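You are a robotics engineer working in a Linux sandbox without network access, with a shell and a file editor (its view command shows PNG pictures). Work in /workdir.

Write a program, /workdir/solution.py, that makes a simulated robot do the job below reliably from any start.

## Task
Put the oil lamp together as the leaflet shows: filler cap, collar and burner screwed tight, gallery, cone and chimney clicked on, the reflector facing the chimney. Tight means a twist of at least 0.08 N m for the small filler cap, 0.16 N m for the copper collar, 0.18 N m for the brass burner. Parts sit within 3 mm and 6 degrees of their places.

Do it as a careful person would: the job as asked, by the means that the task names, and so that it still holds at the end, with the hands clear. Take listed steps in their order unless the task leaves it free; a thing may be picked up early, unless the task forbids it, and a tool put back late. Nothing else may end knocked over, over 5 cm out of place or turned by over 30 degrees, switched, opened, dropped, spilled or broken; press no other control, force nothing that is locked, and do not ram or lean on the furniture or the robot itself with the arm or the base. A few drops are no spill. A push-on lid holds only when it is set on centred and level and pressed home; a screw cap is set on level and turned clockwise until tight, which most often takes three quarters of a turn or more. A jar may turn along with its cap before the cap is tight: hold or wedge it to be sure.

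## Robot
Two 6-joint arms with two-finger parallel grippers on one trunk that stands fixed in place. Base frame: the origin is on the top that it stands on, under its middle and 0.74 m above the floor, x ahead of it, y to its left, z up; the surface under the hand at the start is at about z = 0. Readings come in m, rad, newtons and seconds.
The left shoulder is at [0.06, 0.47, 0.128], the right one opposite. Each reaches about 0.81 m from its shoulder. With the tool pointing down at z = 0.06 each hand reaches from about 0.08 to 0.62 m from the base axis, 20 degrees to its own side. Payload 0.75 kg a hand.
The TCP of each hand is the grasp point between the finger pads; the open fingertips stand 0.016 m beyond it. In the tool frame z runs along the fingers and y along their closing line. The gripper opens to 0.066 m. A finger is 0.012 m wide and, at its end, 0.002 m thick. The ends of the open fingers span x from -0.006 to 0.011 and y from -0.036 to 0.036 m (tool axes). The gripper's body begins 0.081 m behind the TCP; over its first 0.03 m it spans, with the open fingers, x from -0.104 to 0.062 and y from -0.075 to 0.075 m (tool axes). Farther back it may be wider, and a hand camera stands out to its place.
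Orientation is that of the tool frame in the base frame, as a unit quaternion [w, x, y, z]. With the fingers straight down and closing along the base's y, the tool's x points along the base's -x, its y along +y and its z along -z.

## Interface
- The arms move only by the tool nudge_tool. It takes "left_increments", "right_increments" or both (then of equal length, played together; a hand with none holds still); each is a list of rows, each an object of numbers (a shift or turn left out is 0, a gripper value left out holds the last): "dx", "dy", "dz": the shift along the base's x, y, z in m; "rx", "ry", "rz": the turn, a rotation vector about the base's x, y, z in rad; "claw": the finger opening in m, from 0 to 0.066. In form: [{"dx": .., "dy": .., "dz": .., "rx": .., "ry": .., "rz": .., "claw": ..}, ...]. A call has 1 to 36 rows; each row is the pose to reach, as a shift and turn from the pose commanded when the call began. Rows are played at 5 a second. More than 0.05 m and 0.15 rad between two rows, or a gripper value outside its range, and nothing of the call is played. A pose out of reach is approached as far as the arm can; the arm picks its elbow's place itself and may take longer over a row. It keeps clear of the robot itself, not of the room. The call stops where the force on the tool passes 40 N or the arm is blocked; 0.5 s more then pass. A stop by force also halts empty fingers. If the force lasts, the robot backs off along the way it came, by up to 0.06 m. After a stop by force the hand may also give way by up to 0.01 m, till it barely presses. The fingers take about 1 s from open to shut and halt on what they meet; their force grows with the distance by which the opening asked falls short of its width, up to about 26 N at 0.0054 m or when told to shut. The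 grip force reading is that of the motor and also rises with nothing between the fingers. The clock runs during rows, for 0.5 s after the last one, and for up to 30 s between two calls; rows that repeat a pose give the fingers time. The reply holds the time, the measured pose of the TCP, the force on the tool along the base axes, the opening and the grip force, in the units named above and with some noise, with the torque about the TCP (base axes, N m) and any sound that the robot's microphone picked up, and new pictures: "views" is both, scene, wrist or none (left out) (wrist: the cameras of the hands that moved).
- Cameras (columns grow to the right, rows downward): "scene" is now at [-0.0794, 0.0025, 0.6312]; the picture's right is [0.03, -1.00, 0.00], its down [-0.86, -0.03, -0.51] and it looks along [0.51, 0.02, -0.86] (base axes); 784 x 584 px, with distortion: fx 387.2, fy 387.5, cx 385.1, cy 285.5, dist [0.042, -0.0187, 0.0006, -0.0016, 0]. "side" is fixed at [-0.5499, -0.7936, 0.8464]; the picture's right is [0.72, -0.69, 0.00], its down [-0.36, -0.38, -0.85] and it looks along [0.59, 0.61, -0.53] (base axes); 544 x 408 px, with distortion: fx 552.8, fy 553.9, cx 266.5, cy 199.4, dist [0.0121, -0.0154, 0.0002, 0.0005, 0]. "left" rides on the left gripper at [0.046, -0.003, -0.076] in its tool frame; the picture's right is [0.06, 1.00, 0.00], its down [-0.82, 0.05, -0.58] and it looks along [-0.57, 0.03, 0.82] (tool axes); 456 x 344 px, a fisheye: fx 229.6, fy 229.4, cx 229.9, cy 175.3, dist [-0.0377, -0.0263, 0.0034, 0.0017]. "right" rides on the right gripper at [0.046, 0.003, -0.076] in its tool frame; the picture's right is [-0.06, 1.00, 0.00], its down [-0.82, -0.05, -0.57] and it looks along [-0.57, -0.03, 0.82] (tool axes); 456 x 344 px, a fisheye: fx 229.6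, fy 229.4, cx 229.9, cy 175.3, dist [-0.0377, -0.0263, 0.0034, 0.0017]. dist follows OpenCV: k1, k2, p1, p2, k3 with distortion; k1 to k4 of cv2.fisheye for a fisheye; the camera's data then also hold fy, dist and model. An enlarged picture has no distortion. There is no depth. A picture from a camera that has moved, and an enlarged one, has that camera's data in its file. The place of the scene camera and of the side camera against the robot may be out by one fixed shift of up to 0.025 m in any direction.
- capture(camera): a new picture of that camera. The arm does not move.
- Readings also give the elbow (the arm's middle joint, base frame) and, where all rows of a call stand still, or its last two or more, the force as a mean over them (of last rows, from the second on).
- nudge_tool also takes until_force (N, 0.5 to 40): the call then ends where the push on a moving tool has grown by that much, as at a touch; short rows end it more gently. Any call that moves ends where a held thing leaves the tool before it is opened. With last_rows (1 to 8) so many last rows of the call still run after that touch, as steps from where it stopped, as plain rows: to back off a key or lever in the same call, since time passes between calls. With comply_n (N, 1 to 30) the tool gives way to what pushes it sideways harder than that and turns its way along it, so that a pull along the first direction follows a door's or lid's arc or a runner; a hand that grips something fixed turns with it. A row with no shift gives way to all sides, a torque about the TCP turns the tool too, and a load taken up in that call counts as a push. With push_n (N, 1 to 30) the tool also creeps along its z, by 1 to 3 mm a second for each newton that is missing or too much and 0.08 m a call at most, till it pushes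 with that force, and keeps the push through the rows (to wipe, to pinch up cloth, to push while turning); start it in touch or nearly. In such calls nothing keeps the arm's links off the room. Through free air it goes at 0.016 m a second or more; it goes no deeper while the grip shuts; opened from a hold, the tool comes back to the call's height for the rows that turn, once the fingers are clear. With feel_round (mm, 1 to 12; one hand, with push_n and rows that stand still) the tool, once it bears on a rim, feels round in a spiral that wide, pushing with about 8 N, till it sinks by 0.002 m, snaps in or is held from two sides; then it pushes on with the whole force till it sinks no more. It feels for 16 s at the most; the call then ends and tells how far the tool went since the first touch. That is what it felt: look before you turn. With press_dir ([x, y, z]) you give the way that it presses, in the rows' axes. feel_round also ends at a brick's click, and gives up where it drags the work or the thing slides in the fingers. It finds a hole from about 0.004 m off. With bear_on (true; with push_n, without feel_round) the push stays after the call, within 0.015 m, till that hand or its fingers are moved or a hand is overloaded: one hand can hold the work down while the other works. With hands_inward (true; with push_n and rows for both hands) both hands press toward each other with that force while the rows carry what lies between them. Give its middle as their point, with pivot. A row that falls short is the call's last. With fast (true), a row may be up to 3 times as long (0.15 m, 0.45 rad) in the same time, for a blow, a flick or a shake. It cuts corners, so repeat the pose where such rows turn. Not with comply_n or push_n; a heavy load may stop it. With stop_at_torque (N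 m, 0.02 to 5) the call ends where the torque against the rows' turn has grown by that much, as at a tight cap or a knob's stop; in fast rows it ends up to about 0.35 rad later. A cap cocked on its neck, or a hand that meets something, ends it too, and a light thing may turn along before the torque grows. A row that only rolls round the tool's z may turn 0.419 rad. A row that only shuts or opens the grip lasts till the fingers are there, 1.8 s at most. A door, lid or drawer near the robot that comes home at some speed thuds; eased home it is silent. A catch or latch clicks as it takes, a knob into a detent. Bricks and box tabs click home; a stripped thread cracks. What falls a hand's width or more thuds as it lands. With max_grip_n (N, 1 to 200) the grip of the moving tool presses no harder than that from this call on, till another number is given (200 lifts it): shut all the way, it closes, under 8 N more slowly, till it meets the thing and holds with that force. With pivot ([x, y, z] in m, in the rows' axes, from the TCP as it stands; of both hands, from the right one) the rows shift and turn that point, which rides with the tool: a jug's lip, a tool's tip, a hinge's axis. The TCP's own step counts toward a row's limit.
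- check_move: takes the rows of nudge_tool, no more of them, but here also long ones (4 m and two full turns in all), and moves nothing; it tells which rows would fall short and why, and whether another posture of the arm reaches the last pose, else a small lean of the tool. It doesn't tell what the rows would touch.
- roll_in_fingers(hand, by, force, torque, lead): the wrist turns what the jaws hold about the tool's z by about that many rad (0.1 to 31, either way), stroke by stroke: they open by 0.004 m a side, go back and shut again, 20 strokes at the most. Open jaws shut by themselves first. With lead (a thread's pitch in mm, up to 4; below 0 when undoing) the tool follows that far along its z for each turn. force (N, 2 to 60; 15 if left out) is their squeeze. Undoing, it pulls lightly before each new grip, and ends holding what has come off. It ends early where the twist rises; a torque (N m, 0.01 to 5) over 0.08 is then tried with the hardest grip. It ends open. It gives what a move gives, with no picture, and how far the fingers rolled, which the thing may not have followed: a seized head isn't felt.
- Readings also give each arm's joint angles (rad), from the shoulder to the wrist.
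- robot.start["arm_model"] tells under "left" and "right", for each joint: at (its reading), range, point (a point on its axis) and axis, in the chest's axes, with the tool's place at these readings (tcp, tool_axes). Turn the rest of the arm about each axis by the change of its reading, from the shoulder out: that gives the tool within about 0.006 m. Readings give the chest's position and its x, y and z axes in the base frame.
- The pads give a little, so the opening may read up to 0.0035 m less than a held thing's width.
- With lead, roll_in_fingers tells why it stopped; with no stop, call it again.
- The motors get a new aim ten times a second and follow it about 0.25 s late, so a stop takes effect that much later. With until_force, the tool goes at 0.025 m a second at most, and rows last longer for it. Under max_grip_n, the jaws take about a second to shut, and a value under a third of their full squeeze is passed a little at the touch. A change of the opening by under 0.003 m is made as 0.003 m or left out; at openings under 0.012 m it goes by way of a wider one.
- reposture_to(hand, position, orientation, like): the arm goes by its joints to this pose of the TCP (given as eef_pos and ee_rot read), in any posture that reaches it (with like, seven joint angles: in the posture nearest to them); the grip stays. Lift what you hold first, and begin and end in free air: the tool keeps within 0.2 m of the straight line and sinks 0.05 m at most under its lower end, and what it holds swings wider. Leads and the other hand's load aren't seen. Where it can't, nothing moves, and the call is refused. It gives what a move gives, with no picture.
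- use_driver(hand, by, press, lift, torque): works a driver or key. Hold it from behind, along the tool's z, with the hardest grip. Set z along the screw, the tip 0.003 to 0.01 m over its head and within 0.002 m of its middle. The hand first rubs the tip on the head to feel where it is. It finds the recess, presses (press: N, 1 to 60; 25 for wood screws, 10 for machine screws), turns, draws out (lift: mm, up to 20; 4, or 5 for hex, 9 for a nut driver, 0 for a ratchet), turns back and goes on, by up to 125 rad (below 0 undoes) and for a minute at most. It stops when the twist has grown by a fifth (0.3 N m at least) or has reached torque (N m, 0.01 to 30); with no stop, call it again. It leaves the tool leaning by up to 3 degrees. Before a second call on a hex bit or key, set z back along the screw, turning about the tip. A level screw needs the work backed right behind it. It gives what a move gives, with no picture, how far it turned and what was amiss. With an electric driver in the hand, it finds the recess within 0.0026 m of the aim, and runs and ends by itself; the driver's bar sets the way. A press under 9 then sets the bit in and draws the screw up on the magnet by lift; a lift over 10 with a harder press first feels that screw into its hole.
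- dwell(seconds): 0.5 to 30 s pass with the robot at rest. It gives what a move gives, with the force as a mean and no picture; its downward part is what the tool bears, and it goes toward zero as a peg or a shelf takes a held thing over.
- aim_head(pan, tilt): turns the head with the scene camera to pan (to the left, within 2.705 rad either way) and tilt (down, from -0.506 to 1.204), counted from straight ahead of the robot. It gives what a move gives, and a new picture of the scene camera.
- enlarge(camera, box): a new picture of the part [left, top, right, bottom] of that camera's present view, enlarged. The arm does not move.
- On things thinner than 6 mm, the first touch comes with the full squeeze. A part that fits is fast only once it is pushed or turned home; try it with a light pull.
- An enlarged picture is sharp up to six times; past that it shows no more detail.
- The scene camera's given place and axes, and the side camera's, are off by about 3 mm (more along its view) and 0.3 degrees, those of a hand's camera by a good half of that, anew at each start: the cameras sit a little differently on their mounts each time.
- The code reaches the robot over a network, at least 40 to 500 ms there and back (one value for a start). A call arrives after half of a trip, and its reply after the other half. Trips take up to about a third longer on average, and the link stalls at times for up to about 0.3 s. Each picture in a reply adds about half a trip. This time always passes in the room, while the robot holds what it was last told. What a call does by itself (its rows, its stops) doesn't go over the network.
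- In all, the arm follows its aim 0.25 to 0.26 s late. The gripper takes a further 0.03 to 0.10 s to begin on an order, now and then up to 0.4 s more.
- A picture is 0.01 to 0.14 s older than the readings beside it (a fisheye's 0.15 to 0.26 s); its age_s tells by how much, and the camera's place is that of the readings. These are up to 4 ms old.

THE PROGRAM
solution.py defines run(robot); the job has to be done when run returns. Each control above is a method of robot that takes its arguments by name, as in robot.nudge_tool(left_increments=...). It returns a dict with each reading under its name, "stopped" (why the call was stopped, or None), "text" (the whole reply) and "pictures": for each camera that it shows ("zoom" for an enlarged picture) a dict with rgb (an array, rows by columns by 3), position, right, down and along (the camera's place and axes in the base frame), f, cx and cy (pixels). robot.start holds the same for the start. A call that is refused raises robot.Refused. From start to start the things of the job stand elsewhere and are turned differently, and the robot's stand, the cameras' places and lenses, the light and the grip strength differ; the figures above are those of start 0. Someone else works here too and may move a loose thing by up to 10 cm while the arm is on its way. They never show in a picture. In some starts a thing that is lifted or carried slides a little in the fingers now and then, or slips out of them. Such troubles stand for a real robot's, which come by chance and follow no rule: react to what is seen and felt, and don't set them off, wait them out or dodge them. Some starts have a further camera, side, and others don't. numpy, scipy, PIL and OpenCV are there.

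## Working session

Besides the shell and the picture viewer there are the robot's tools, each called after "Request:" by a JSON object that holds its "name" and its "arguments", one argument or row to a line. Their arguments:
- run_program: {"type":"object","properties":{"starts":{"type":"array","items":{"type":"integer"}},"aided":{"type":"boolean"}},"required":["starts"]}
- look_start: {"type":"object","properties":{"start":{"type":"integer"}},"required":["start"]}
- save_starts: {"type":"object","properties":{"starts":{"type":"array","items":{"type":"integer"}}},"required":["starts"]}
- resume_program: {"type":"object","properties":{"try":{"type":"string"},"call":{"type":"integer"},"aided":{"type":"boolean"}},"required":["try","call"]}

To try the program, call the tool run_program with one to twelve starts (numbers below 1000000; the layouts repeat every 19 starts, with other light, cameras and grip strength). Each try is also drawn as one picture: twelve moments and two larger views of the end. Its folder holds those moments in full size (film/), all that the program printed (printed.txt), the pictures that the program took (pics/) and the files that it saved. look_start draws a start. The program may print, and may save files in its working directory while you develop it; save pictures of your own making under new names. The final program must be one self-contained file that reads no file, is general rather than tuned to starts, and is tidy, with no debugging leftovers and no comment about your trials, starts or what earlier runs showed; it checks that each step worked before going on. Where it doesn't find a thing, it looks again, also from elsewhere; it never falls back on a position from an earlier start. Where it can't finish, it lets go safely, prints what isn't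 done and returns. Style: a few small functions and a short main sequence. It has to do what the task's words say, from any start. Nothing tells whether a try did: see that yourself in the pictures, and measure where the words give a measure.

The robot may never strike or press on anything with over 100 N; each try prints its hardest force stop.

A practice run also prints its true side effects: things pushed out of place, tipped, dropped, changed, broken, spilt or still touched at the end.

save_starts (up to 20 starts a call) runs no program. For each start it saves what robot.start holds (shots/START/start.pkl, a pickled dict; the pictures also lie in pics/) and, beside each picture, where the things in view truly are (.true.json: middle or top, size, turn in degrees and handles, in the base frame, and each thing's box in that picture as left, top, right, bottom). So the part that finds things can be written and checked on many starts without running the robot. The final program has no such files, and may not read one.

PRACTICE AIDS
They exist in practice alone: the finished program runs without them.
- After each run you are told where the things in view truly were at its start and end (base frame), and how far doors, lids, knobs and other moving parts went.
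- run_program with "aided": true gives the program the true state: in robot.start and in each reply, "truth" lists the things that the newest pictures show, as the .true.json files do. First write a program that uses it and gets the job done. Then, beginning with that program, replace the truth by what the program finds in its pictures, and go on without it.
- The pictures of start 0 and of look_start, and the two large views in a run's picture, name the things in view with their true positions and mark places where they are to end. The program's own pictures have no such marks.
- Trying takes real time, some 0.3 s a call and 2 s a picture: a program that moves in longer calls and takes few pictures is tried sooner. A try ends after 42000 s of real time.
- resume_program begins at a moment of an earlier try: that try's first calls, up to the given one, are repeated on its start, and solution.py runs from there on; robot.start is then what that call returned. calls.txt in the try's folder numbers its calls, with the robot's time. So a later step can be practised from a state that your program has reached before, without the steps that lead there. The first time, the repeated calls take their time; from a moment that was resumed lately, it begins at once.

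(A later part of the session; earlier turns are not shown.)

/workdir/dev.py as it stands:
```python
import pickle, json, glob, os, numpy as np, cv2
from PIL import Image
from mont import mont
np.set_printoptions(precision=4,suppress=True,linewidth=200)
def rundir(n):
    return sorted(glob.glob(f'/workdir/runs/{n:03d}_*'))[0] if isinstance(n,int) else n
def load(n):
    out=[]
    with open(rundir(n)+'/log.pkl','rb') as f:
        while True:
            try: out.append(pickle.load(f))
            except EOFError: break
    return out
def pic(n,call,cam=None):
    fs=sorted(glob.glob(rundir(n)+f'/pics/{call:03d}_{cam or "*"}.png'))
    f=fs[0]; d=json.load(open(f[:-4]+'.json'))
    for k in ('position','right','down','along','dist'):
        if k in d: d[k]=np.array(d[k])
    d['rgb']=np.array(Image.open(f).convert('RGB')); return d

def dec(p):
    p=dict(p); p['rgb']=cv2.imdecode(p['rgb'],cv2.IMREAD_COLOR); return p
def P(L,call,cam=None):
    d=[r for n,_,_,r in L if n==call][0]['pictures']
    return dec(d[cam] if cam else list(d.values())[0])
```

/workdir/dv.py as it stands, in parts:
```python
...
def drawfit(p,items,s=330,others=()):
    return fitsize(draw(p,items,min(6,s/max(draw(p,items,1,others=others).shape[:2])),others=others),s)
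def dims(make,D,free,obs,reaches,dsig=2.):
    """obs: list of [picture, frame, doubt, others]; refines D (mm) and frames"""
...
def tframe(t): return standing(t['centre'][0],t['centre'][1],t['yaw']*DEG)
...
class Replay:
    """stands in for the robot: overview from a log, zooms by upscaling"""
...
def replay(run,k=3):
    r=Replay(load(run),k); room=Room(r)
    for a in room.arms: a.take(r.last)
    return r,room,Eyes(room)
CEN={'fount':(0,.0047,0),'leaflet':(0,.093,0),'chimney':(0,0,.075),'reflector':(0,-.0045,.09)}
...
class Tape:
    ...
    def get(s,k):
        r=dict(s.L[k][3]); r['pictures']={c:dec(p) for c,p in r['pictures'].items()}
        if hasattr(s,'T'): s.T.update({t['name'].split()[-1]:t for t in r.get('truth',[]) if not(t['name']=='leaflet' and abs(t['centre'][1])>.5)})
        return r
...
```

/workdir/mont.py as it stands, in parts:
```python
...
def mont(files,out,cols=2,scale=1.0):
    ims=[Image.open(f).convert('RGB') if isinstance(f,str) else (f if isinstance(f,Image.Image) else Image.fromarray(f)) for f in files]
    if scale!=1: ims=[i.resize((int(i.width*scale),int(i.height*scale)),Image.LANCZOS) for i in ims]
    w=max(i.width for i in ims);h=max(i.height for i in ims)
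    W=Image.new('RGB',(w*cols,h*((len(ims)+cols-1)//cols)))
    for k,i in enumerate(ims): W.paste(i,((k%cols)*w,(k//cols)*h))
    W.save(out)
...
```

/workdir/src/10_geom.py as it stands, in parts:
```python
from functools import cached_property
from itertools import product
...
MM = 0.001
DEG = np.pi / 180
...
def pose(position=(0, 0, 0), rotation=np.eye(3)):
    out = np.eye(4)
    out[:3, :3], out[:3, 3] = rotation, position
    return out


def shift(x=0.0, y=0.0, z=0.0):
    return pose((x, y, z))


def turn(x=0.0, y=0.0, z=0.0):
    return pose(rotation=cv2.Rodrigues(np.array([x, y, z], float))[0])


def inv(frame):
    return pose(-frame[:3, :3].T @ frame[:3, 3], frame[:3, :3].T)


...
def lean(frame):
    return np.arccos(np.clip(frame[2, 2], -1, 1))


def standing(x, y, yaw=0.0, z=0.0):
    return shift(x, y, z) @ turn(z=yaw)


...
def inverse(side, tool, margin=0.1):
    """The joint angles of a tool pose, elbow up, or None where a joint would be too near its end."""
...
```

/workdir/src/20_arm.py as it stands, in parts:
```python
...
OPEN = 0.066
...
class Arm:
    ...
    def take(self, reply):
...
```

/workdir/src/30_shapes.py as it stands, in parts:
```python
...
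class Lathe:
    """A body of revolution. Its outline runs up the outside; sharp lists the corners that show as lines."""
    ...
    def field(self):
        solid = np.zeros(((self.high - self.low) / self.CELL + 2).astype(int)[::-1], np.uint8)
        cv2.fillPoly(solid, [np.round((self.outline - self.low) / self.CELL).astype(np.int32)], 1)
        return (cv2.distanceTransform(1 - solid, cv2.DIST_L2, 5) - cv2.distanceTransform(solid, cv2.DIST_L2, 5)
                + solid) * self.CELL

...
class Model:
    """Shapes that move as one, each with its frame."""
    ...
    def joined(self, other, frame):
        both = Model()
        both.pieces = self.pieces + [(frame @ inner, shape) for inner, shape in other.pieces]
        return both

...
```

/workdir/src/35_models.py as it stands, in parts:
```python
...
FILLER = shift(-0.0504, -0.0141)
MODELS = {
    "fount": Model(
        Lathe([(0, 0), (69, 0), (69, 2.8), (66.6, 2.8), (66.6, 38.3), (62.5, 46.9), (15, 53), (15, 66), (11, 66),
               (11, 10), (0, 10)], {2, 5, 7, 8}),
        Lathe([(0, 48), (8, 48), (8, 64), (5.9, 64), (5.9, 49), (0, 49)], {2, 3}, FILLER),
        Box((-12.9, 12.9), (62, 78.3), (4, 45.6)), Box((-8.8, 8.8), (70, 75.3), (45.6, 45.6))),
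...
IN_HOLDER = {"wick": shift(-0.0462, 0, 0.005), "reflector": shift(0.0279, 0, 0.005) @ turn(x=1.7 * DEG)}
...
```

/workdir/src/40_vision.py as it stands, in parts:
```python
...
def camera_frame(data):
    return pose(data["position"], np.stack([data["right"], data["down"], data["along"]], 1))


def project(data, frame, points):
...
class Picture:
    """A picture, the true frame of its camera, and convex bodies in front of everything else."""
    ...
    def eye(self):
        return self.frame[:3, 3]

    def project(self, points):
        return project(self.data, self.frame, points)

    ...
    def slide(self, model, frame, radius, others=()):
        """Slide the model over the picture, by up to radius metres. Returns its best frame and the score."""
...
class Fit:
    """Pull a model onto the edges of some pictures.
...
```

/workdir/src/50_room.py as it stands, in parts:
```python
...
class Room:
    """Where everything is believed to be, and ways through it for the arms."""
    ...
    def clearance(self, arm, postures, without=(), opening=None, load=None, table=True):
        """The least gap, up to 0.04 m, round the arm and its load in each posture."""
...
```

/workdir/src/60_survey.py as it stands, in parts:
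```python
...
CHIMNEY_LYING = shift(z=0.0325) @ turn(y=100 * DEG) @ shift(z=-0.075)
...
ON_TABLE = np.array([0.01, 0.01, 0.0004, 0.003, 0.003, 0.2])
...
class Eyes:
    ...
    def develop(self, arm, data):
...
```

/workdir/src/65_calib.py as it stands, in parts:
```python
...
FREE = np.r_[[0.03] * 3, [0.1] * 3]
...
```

```bash
cd /workdir && cat > src/70_plan.py <<'E'


# ---------------------------------------------------------------- planning grasps

@dataclass
class Part:
    """How a part is held and put on. Heights (mm) are those of its bottom on the lamp."""
    seat: float                  # where it ends
    gates: tuple                 # where it enters something narrow, the highest first
    width: float                 # of the place where it is held
    grasp: float                 # the TCP's height over its bottom
    over: np.ndarray = field(default_factory=lambda: np.eye(4))
    slants: tuple = (0,)         # degrees between the fingers and its axis that are worth trying
    twist: float = 0.0           # N m that make it tight
    clicks: bool = False

    def at(self, height):
        return self.over @ shift(z=height * MM)


PARTS = {
    "cap": Part(54.8, (64,), 25, 22, FILLER, twist=0.08),
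    "collar": Part(55, (66,), 26, 30.5, twist=0.16),
    "wick": Part(14, (81, 29), 13, 88, slants=(-35, -25, 0, 25, 35)),
    "burner": Part(70, (115, 81), 21.8, 40, twist=0.18),
    "gallery": Part(93, (115, 103), 59.2, 18, clicks=True),
    "cone": Part(95.5, (115, 103), 32, 22, clicks=True),
    "chimney": Part(95.5, (127, 107), 40, 134, slants=(-95, -80, -65, -52, 0, 52, 65, 80, 95), clicks=True),
    "reflector": Part(6, (45.6,), 3, 134.5, shift(y=0.07265), slants=(-60, -45, -30, 30, 45, 60)),
}
HOVER = 0.025
BACK_OFF = shift(z=-0.05)


def spare_opening(name):
    return min(PARTS[name].width * MM + 0.022, OPEN)


def grasps(name, frame):
    """Tool frames, in the part's own, that hold it."""
    part = PARTS[name]
    centre, inward, spins = shift(z=part.grasp * MM), np.eye(4), np.arange(0, 360, 15) * DEG
    if name == "reflector":
        centre, inward, spins = centre @ shift(y=-0.0075), shift(z=-0.047), (0, np.pi)
    elif lean(frame) > 0.6:
        spins = np.arctan2(frame[2, 1], frame[2, 0]) + np.array([0, 15, -15, 180, 195, 165]) * DEG
    return [centre @ turn(z=spin) @ turn(y=np.pi + slant * DEG) @ inward for spin in spins for slant in part.slants]


def comfort(arm, tools):
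    """The postures of these tool poses and how far they keep from awkward ones, or None if one is out of reach."""
    postures = [inverse(arm.side, tool) for tool in tools]
    if any(q is None for q in postures) or np.abs(np.diff(postures, axis=0)).max(initial=0) > 1:
        return None
    q = np.array(postures)
    return q, -(np.maximum(0.7 - q[:, 2], 0) + np.maximum(q[:, 2] - 2.3, 0) + np.maximum(0.8 - q[:, 4], 0)
                + 0.15 * q[:, 3] ** 2 + 0.02 * q[:, 5] ** 2).max()


def rate(room, arm, tools, name, without):
    """How well the open hand can take these poses: the more the better, and None for not at all."""
    rated = comfort(arm, tools)
    if rated is None:
        return None
    gap = room.clearance(arm, rated[0], (name, *without), spare_opening(name), table=False).min()
    return rated[1] + 60 * min(gap, 0.025) if gap > 0.005 else None


def lift_for(room, name):
    return 0.06 if name in room.in_holder else 0.05


def ways_to_pick(room, name):
    """(rating, arm, grasp) for each way in which the part can be taken, the best first."""
    frame, ways = room.places[name], []
    for arm, grasp in product(room.arms, grasps(name, frame)):
        tool = frame @ grasp
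        rating = rate(room, arm, [tool @ BACK_OFF, tool, shift(z=lift_for(room, name)) @ tool], name, ())
        if rating is not None:
            ways.append((rating, arm, grasp))
    return sorted(ways, key=lambda way: -way[0])


def way_to_put(room, arm, name, grasp):
    """The best turn of the part about its axis for putting it on the lamp with this grasp, and its rating."""
    part, lamp, ways = PARTS[name], room.places["fount"], []
    for spin in (0,) if name == "reflector" else np.arange(0, 360, 20) * DEG:
        tools = [lamp @ part.at(height) @ turn(z=spin) @ grasp for height in (part.gates[0] + HOVER / MM, part.seat)]
        rating = rate(room, arm, tools + [tools[1] @ BACK_OFF], name, () if len(part.slants) > 1 else ("fount",))
        if rating is not None:
            ways.append((rating, spin))
    return max(ways, default=None)
E
sed -i 's/^from functools import cached_property/from dataclasses import dataclass, field\nfrom functools import cached_property/' src/10_geom.py
cat >> dv.py <<'E'
TR=pickle.load(open('/workdir/truth0.pkl','rb'))
def layout(s,chim=0.):
    global _R
    if '_R' not in globals(): _R=Replay(load('runs/021_start11'),3)
    room=Room(_R)
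    for a in room.arms: a.take(_R.last)
    for n,t in TR[s].items():
        if n in('wick','reflector'): continue
        room.places[n]=tframe(t)@inv(pose(CEN.get(n,(0,0,0)))) if n!='chimney' else standing(*t['centre'][:2],chim)@CHIMNEY_LYING
    room.places.update({p:room.places['holder']@IN_HOLDER[p] for p in IN_HOLDER})
    return room
E
cat > t5.py <<'E'
from dv import *
import time
for s in range(19):
    room=layout(s); t=time.time(); out=f'{s:2d} '
    for n in PARTS:
        if n!='chimney':
            w=ways_to_pick(room,n); out+=f"{n[:4]} {sum(x[1].side>0 for x in w):2d}/{sum(x[1].side<0 for x in w):2d} {w[0][0] if w else -9:.1f} | "
    room.places['fount']=standing(.22,-.02)
    for n in PARTS:
        if n not in('chimney','reflector'): room.places.pop(n)
    for d in range(0,360,30):
        room.places['chimney']=standing(*TR[s]['chimney']['centre'][:2],d*DEG)@CHIMNEY_LYING
        best=-9; seen={}
        for r,arm,g in ways_to_pick(room,'chimney'):
            key=(arm.side,round(g[2,2],2),round(g[2,0],2))
            if key not in seen: seen[key]=way_to_put(room,arm,'chimney',g)
            if seen[key]: best=max(best,min(r,seen[key][0]))
        out+='%.1f '%best
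    print(out,'%.0fs'%(time.time()-t))
E
python t5.py
```

```text
 0 cap 23/22 1.5 | coll 21/ 0 1.5 | wick 20/ 0 0.6 | burn 19/ 0 1.5 | gall  0/23 1.5 | cone 23/ 0 1.5 | refl  6/ 0 1.5 | 1.3 1.3 1.3 1.3 1.3 1.3 1.2 1.1 1.2 1.3 1.3 1.3  4s
 1 cap 17/ 0 1.4 | coll 22/ 0 1.2 | wick 28/ 0 1.3 | burn 19/ 0 1.5 | gall 23/22 1.5 | cone  0/22 1.5 | refl  8/ 0 1.5 | 1.3 0.4 -9.0 -9.0 -9.0 -9.0 -9.0 1.1 1.1 1.3 1.3 1.3  3s
 2 cap 22/23 1.5 | coll 23/ 0 1.4 | wick 28/ 0 1.3 | burn  0/22 1.5 | gall  0/23 1.5 | cone  0/22 1.5 | refl  8/ 0 1.5 | 1.3 1.2 1.3 1.3 1.3 1.3 1.2 1.2 1.3 1.3 1.3 1.3  3s
 3 cap 17/ 0 1.5 | coll 18/ 0 1.1 | wick 28/ 0 1.3 | burn  0/18 1.4 | gall  0/ 4 0.6 | cone  0/22 1.3 | refl  6/ 4 1.4 | -9.0 0.2 1.2 1.3 1.3 1.3 1.3 1.1 1.2 1.2 0.3 -9.0  3s
 4 cap  5/ 0 0.9 | coll 22/ 0 1.5 | wick 28/ 0 1.3 | burn  0/22 1.3 | gall  0/23 1.1 | cone 23/23 1.5 | refl 10/ 2 1.5 | 1.3 1.3 1.3 1.3 1.2 1.3 1.3 1.2 1.2 1.3 1.3 1.3  3s
 5 cap 23/ 0 1.2 | coll 23/ 0 1.5 | wick 22/ 0 1.0 | burn  0/22 1.5 | gall  0/22 1.5 | cone 23/ 0 1.5 | refl  4/ 0 1.5 | 1.3 1.3 1.3 1.2 1.2 1.3 1.3 1.2 1.1 1.2 1.3 1.3  3s
 6 cap  8/ 7 0.9 | coll 23/ 0 1.3 | wick 28/ 0 1.3 | burn  0/23 1.5 | gall  0/23 1.5 | cone  0/23 1.5 | refl 10/ 0 1.5 | 1.3 1.1 1.3 1.3 1.3 1.3 1.2 1.1 1.2 1.3 1.3 1.3  3s
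 7 cap 20/ 0 1.2 | coll 23/ 0 1.5 | wick 28/ 0 1.3 | burn  0/22 1.5 | gall 23/22 1.5 | cone  0/23 1.5 | refl  8/ 4 1.5 | 1.3 1.3 1.3 1.3 1.3 1.3 1.2 1.1 1.1 1.2 1.3 1.3  3s
 8 cap 23/ 0 1.1 | coll 22/ 0 1.5 | wick 28/ 0 1.3 | burn  0/18 1.4 | gall  0/ 5 0.5 | cone  0/22 1.5 | refl  6/ 6 1.5 | 1.2 0.6 1.2 1.3 1.3 1.3 1.2 1.1 1.2 1.3 1.3 1.3  3s
 9 cap 23/ 0 1.5 | coll 23/ 0 1.2 | wick 28/ 0 1.3 | burn  0/22 1.5 | gall 23/22 1.5 | cone  0/23 1.5 | refl  6/ 0 1.4 | 1.3 1.2 1.3 1.3 1.3 1.3 1.3 1.1 1.2 1.3 1.3 1.3  3s
10 cap 19/ 0 1.0 | coll 22/ 0 1.5 | wick 28/ 0 1.3 | burn  0/23 1.5 | gall  0/23 1.5 | cone  0/22 1.2 | refl  8/ 0 1.5 | 1.3 1.1 1.1 1.2 1.3 1.3 1.3 1.2 1.2 1.3 1.3 1.3  3s
11 cap 19/18 1.5 | coll 12/ 0 1.4 | wick 28/ 0 1.3 | burn  0/23 1.5 | gall  0/ 5 0.4 | cone 20/20 1.5 | refl  8/ 2 1.5 | 1.3 1.3 1.3 1.3 1.3 1.3 1.2 1.1 1.3 1.3 1.3 1.3  3s
12 cap  0/ 0 -9.0 | coll 23/22 1.5 | wick 28/ 0 1.3 | burn  0/22 1.5 | gall  0/23 1.5 | cone  0/23 1.5 | refl 10/ 0 1.5 | 1.1 1.1 1.1 1.2 1.3 1.2 1.2 1.2 1.2 1.3 1.3 1.2  3s
13 cap  6/ 0 0.9 | coll 22/ 0 1.5 | wick 28/ 0 1.1 | burn 23/22 1.5 | gall  0/23 1.5 | cone  0/23 1.5 | refl  8/ 2 1.5 | 1.3 1.3 1.3 1.3 1.3 1.3 1.2 1.1 0.8 1.1 1.2 1.3  3s
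14 cap 23/ 0 1.3 | coll 18/ 0 1.5 | wick 28/ 0 1.3 | burn  0/22 1.5 | gall 23/23 1.5 | cone  0/23 1.5 | refl  6/ 0 1.4 | 1.3 1.3 1.3 1.3 1.3 1.3 1.2 1.1 1.1 1.2 1.3 1.3  3s
15 cap  0/23 1.5 | coll 23/ 0 1.4 | wick 28/ 0 1.2 | burn 22/23 1.5 | gall  0/22 1.5 | cone  0/ 5 1.2 | refl  8/ 0 1.5 | -9.0 -9.0 0.4 1.3 1.3 1.3 1.2 1.2 1.2 1.3 1.3 0.4  3s
16 cap 23/ 0 1.2 | coll 20/ 0 1.5 | wick 24/ 0 1.3 | burn 23/ 0 1.5 | gall  0/23 1.5 | cone 23/ 0 1.5 | refl 12/ 0 1.4 | 1.3 1.3 1.3 1.3 1.3 1.3 1.2 1.1 0.3 0.9 1.2 1.3  3s
17 cap 19/ 0 1.5 | coll 23/ 0 1.5 | wick 28/ 0 1.3 | burn  0/22 1.5 | gall  0/23 1.5 | cone  0/23 1.5 | refl  8/ 0 1.5 | 1.2 1.3 1.3 1.3 1.3 1.3 1.2 1.1 1.2 1.3 1.3 1.3  3s
18 cap 12/12 1.4 | coll 10/11 1.5 | wick 28/ 0 1.3 | burn  0/23 1.4 | gall  0/23 1.5 | cone  0/22 1.5 | refl  6/ 6 1.5 | 1.3 1.3 1.3 1.3 1.2 1.3 1.3 1.2 1.1 0.5 1.1 1.2  3s
```

```bash
cd /workdir && cat > t4.py <<'E'
from dv import *
ims=[]; obs=[]
for s in (10,12,13,14,15,16,17,18):
    run=f'runs/023_start{s}'; r,room,eyes=replay(run,3); L=load(run)
    z=eyes.develop(None,P(L,4)); g=tframe(r.T['fount'])@shift(y=-.0047)
    f=Fit(MODELS['fount'],[z],z.slide(MODELS['fount'],g,.04)[0],np.r_[FREE[:3],ON_TABLE[3:]])
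    d=P(L,3); p=Picture(d,pose(g[:3,3]-f.frame[:3,3])@camera_frame(d)); c=p.project(np.zeros(3)).astype(int)
    im=cv2.resize(d['rgb'][c[1]-55:c[1]+55,c[0]-55:c[0]+55],None,fx=3,fy=3,interpolation=cv2.INTER_CUBIC)
    a=np.linspace(0,2*np.pi,24)
    for rr,zz,col in((.05,0,(0,255,0)),(.045,.05,(255,0,255)),(.036,.12,(255,255,0))):
      for x,y in (p.project(np.c_[rr*np.cos(a),rr*np.sin(a),zz+0*a])-c+55.5)*3-.5: cv2.circle(im,(int(x),int(y)),1,col,-1)
    ims.append(im)
mont(ims,'v/a.png',4)
E
python t4.py
```

```text
(no output)
```

View /workdir/v/a.png

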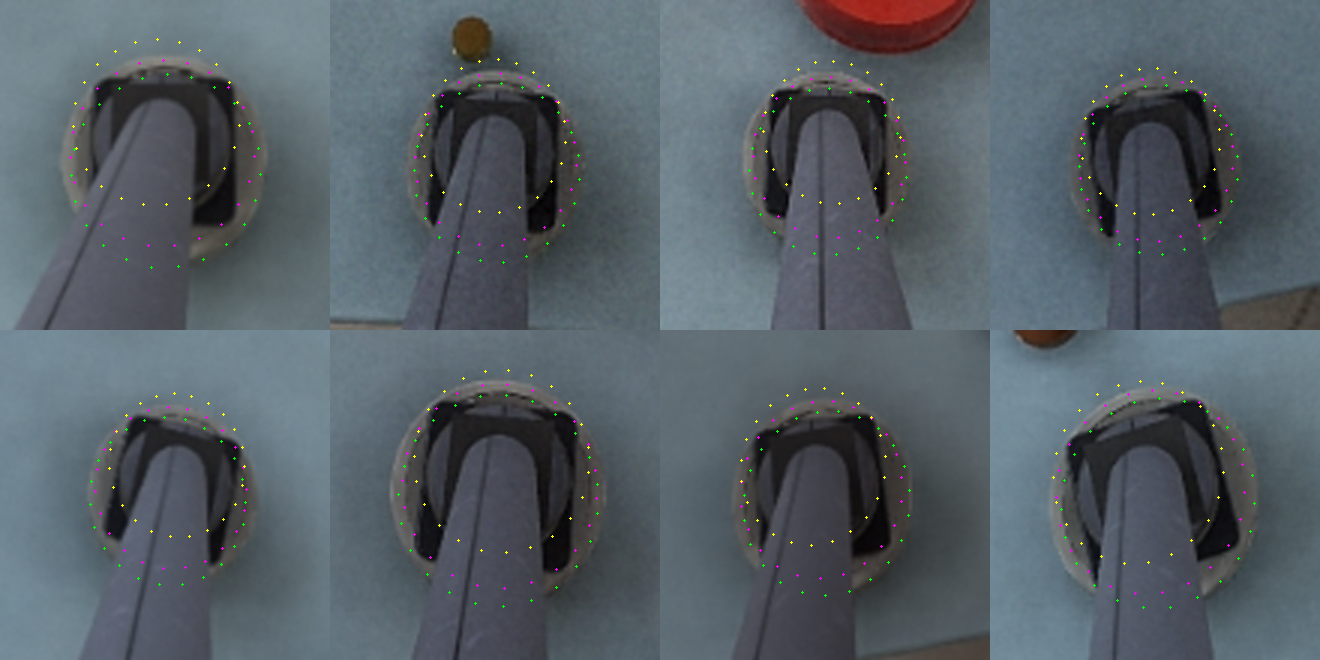

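```bash
cd /workdir && cat > t4.py <<'E'
from dv import *
ims=[]; obs=[]
pole=Model(Lathe([(0,0),(24,0),(24,300),(0,300)],at=shift(z=.1)@turn(y=-17.5*DEG)))
for run in [f'runs/023_start{s}' for s in (10,12,13,14,15,16,17,18)]+[f'runs/022_start{s}' for s in range(10)]:
    r,room,eyes=replay(run,3); L=load(run)
    z=eyes.develop(None,P(L,4)); g=tframe(r.T['fount'])@shift(y=-.0047)
    f=Fit(MODELS['fount'],[z],z.slide(MODELS['fount'],g,.04)[0],np.r_[FREE[:3],ON_TABLE[3:]])
    d=P(L,3); p=Picture(d,pose(g[:3,3]-f.frame[:3,3])@camera_frame(d),[pole.skin])
    obs.append([p,np.eye(4),[.002,.002,.001,.001,.001,.001],()])
mk=lambda D:Model(Lathe([(0,D.z-1),(D.r-1,D.z-1),(D.r,D.z),(0,D.z)]))
D,m=dims(mk,dict(r=52.,z=28.),['r','z'],obs,(4,3,3,2,2,2),10.)
print(np.array([o[1][:3,3]*1000 for o in obs]).T)
mont([drawfit(o[0],[(m,o[1])],230) for o in obs[:12]],'v/a.png',6)
E
python t4.py
```

```text
r=52.08(0.3), z=18.04(3.1)
match [0.66 0.65 0.78 0.5  0.67 0.79 0.55 0.66 0.59 0.65 0.58 0.72 0.77 0.7  0.81 0.67 0.56 0.62]
[[-1.48  1.89 -0.65 -1.27 -2.14  2.08 -1.07  0.8  -2.03 -1.07  0.05  1.65 -2.32 -2.09 -1.23  1.17  1.39  1.33]
 [ 1.09  1.64  1.17  1.22 -1.38  1.44  2.47  0.51  1.29  1.41  0.71  0.67 -0.21  2.63  0.16  1.78  0.36  0.84]
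 [-0.14  0.24 -0.01 -0.85 -0.03  0.95 -0.05  0.59 -0.08 -0.63  0.7   1.14 -0.4  -0.51 -0.16 -0.04 -0.17 -0.64]]
```

View /workdir/v/a.png

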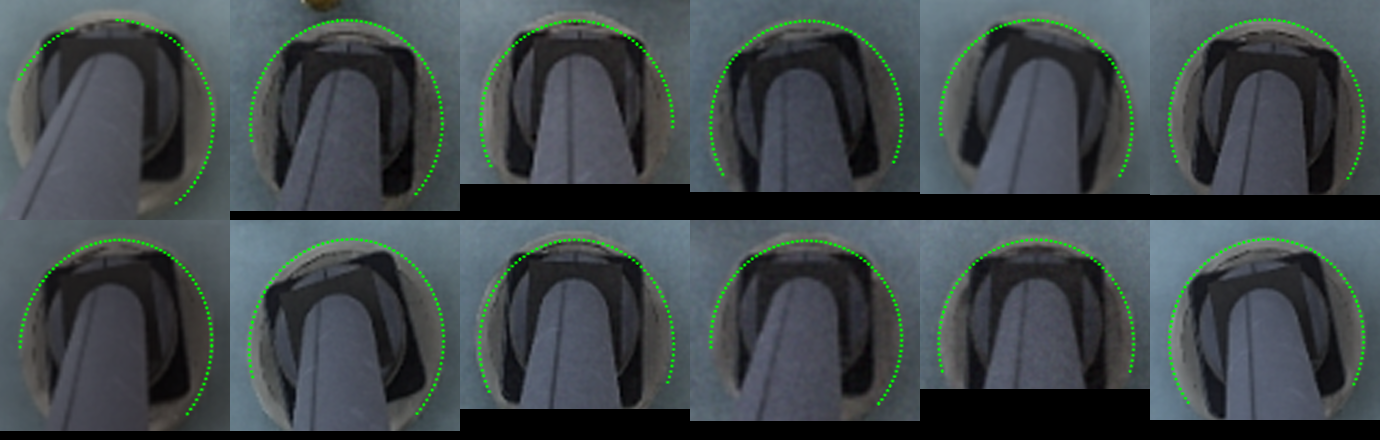

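```bash
cd /workdir && cat > t5.py <<'E'
from dv import *
print('yaw   ',*['%4d'%d for d in range(-180,180,20)])
for s in (0,2,3,4,5,8,13,16,18):
  for xy in ((.17,0),(.29,-.01)):
    room=layout(s)
    for n in PARTS:
        if n not in('reflector',): room.places.pop(n)
    room.lamp=room.lamp.joined(MODELS['chimney'],PARTS['chimney'].at(95.5))
    room.places['fount']=standing(*xy); W=ways_to_pick(room,'reflector'); out=''
    for d in range(-180,180,20):
        room.places['fount']=standing(*xy,d*DEG); best=-9
        for r,arm,g in W:
            w=way_to_put(room,arm,'reflector',g)
            if w: best=max(best,min(r,w[0]))
        out+='%4.1f '%best
    print('%2d %.2f'%(s,xy[0]),out)
E
python t5.py
```

```text
yaw    -180 -160 -140 -120 -100  -80  -60  -40  -20    0   20   40   60   80  100  120  140  160
 0 0.17 -9.0 -9.0  1.0  1.0  0.9  0.7  0.7  0.9  0.9  0.5  0.5  0.5  0.5  0.4 -9.0  0.5 -9.0 -9.0 
 0 0.29 -9.0 -9.0 -9.0  1.0  1.0  0.9  0.7  0.8  1.0  0.9  1.0  0.5  0.5  0.5  0.4  0.4  0.5  0.5 
 2 0.17 -9.0 -9.0  1.0  1.0  0.9  0.7  0.7  0.9  1.0  0.5  0.5  0.5  0.5  0.6  0.6  0.6  0.5  0.5 
 2 0.29 -9.0 -9.0 -9.0  1.0  1.0  0.9  0.7  0.8  1.0  1.0  1.0  0.5  0.5  0.6  0.6  0.6  0.6  0.5 
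 3 0.17 -9.0  1.0  1.0  1.0  0.9  0.9  1.0  1.0  1.0  0.5  0.5 -9.0 -9.0 -9.0 -9.0 -9.0 -9.0 -9.0 
 3 0.29 -9.0 -9.0 -9.0  1.0  1.0  0.9  0.7  0.8  1.0  1.0  1.0  0.4 -9.0 -9.0 -9.0 -9.0 -9.0 -9.0 
 4 0.17 -9.0  0.4  1.0  1.0  0.9  0.7  0.7  0.9  1.0  1.0  1.0  1.0  1.0  0.7  0.7  0.6  0.5  0.5 
 4 0.29  1.0  0.9  0.4  1.0  1.0  0.9  1.0  0.8  1.0  1.0  1.0  1.0  1.0  0.9  0.7  0.8  1.0  1.0 
 5 0.17 -9.0 -9.0  1.0  1.0  0.9  0.7  0.7  0.9  0.9  0.5  0.5  0.5  0.5  0.4 -9.0  0.5 -9.0 -9.0 
 5 0.29 -9.0 -9.0 -9.0  1.0  1.0  0.9  0.7  0.8  1.0  0.9  1.0  0.5  0.5  0.5  0.4  0.4  0.5  0.5 
 8 0.17  0.5  1.0  1.0  1.0  0.9  0.9  1.0  1.0  1.0  0.5  0.5 -9.0 -9.0 -9.0 -9.0 -9.0 -9.0  0.5 
 8 0.29 -9.0 -9.0 -9.0  1.0  1.0  0.9  0.7  0.8  1.0  1.0  1.0  0.4 -9.0 -9.0 -9.0 -9.0 -9.0 -9.0 
13 0.17 -9.0 -9.0  1.0  1.0  0.9  0.7  0.7  0.9  1.0  0.5  0.5  0.5  0.5  0.6  0.6  0.6  0.5  0.5 
13 0.29  0.9  0.9  0.4  1.0  1.0  0.9  0.9  0.8  1.0  1.0  1.0  0.5  0.5  0.6  0.6  0.6  0.6  0.5 
16 0.17 -9.0 -9.0  1.0  1.0  0.9  0.7  0.7  0.9  1.0  1.0  1.0  1.0  1.0  0.7  0.7  0.6  0.5  0.5 
16 0.29  0.9 -9.0 -9.0  1.0  1.0  0.9  0.7  0.8  1.0  1.0  1.0  1.0  1.0  0.9  0.7  0.8  1.0  1.0 
18 0.17  0.5  1.0  1.0  1.0  0.9  0.9  1.0  1.0  1.0  0.5  0.5 -9.0 -9.0 -9.0 -9.0 -9.0 -9.0  0.5 
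18 0.29 -9.0 -9.0 -9.0  1.0  1.0  0.9  0.7  0.8  1.0  1.0  1.0  0.4 -9.0 -9.0 -9.0 -9.0 -9.0 -9.0 
```

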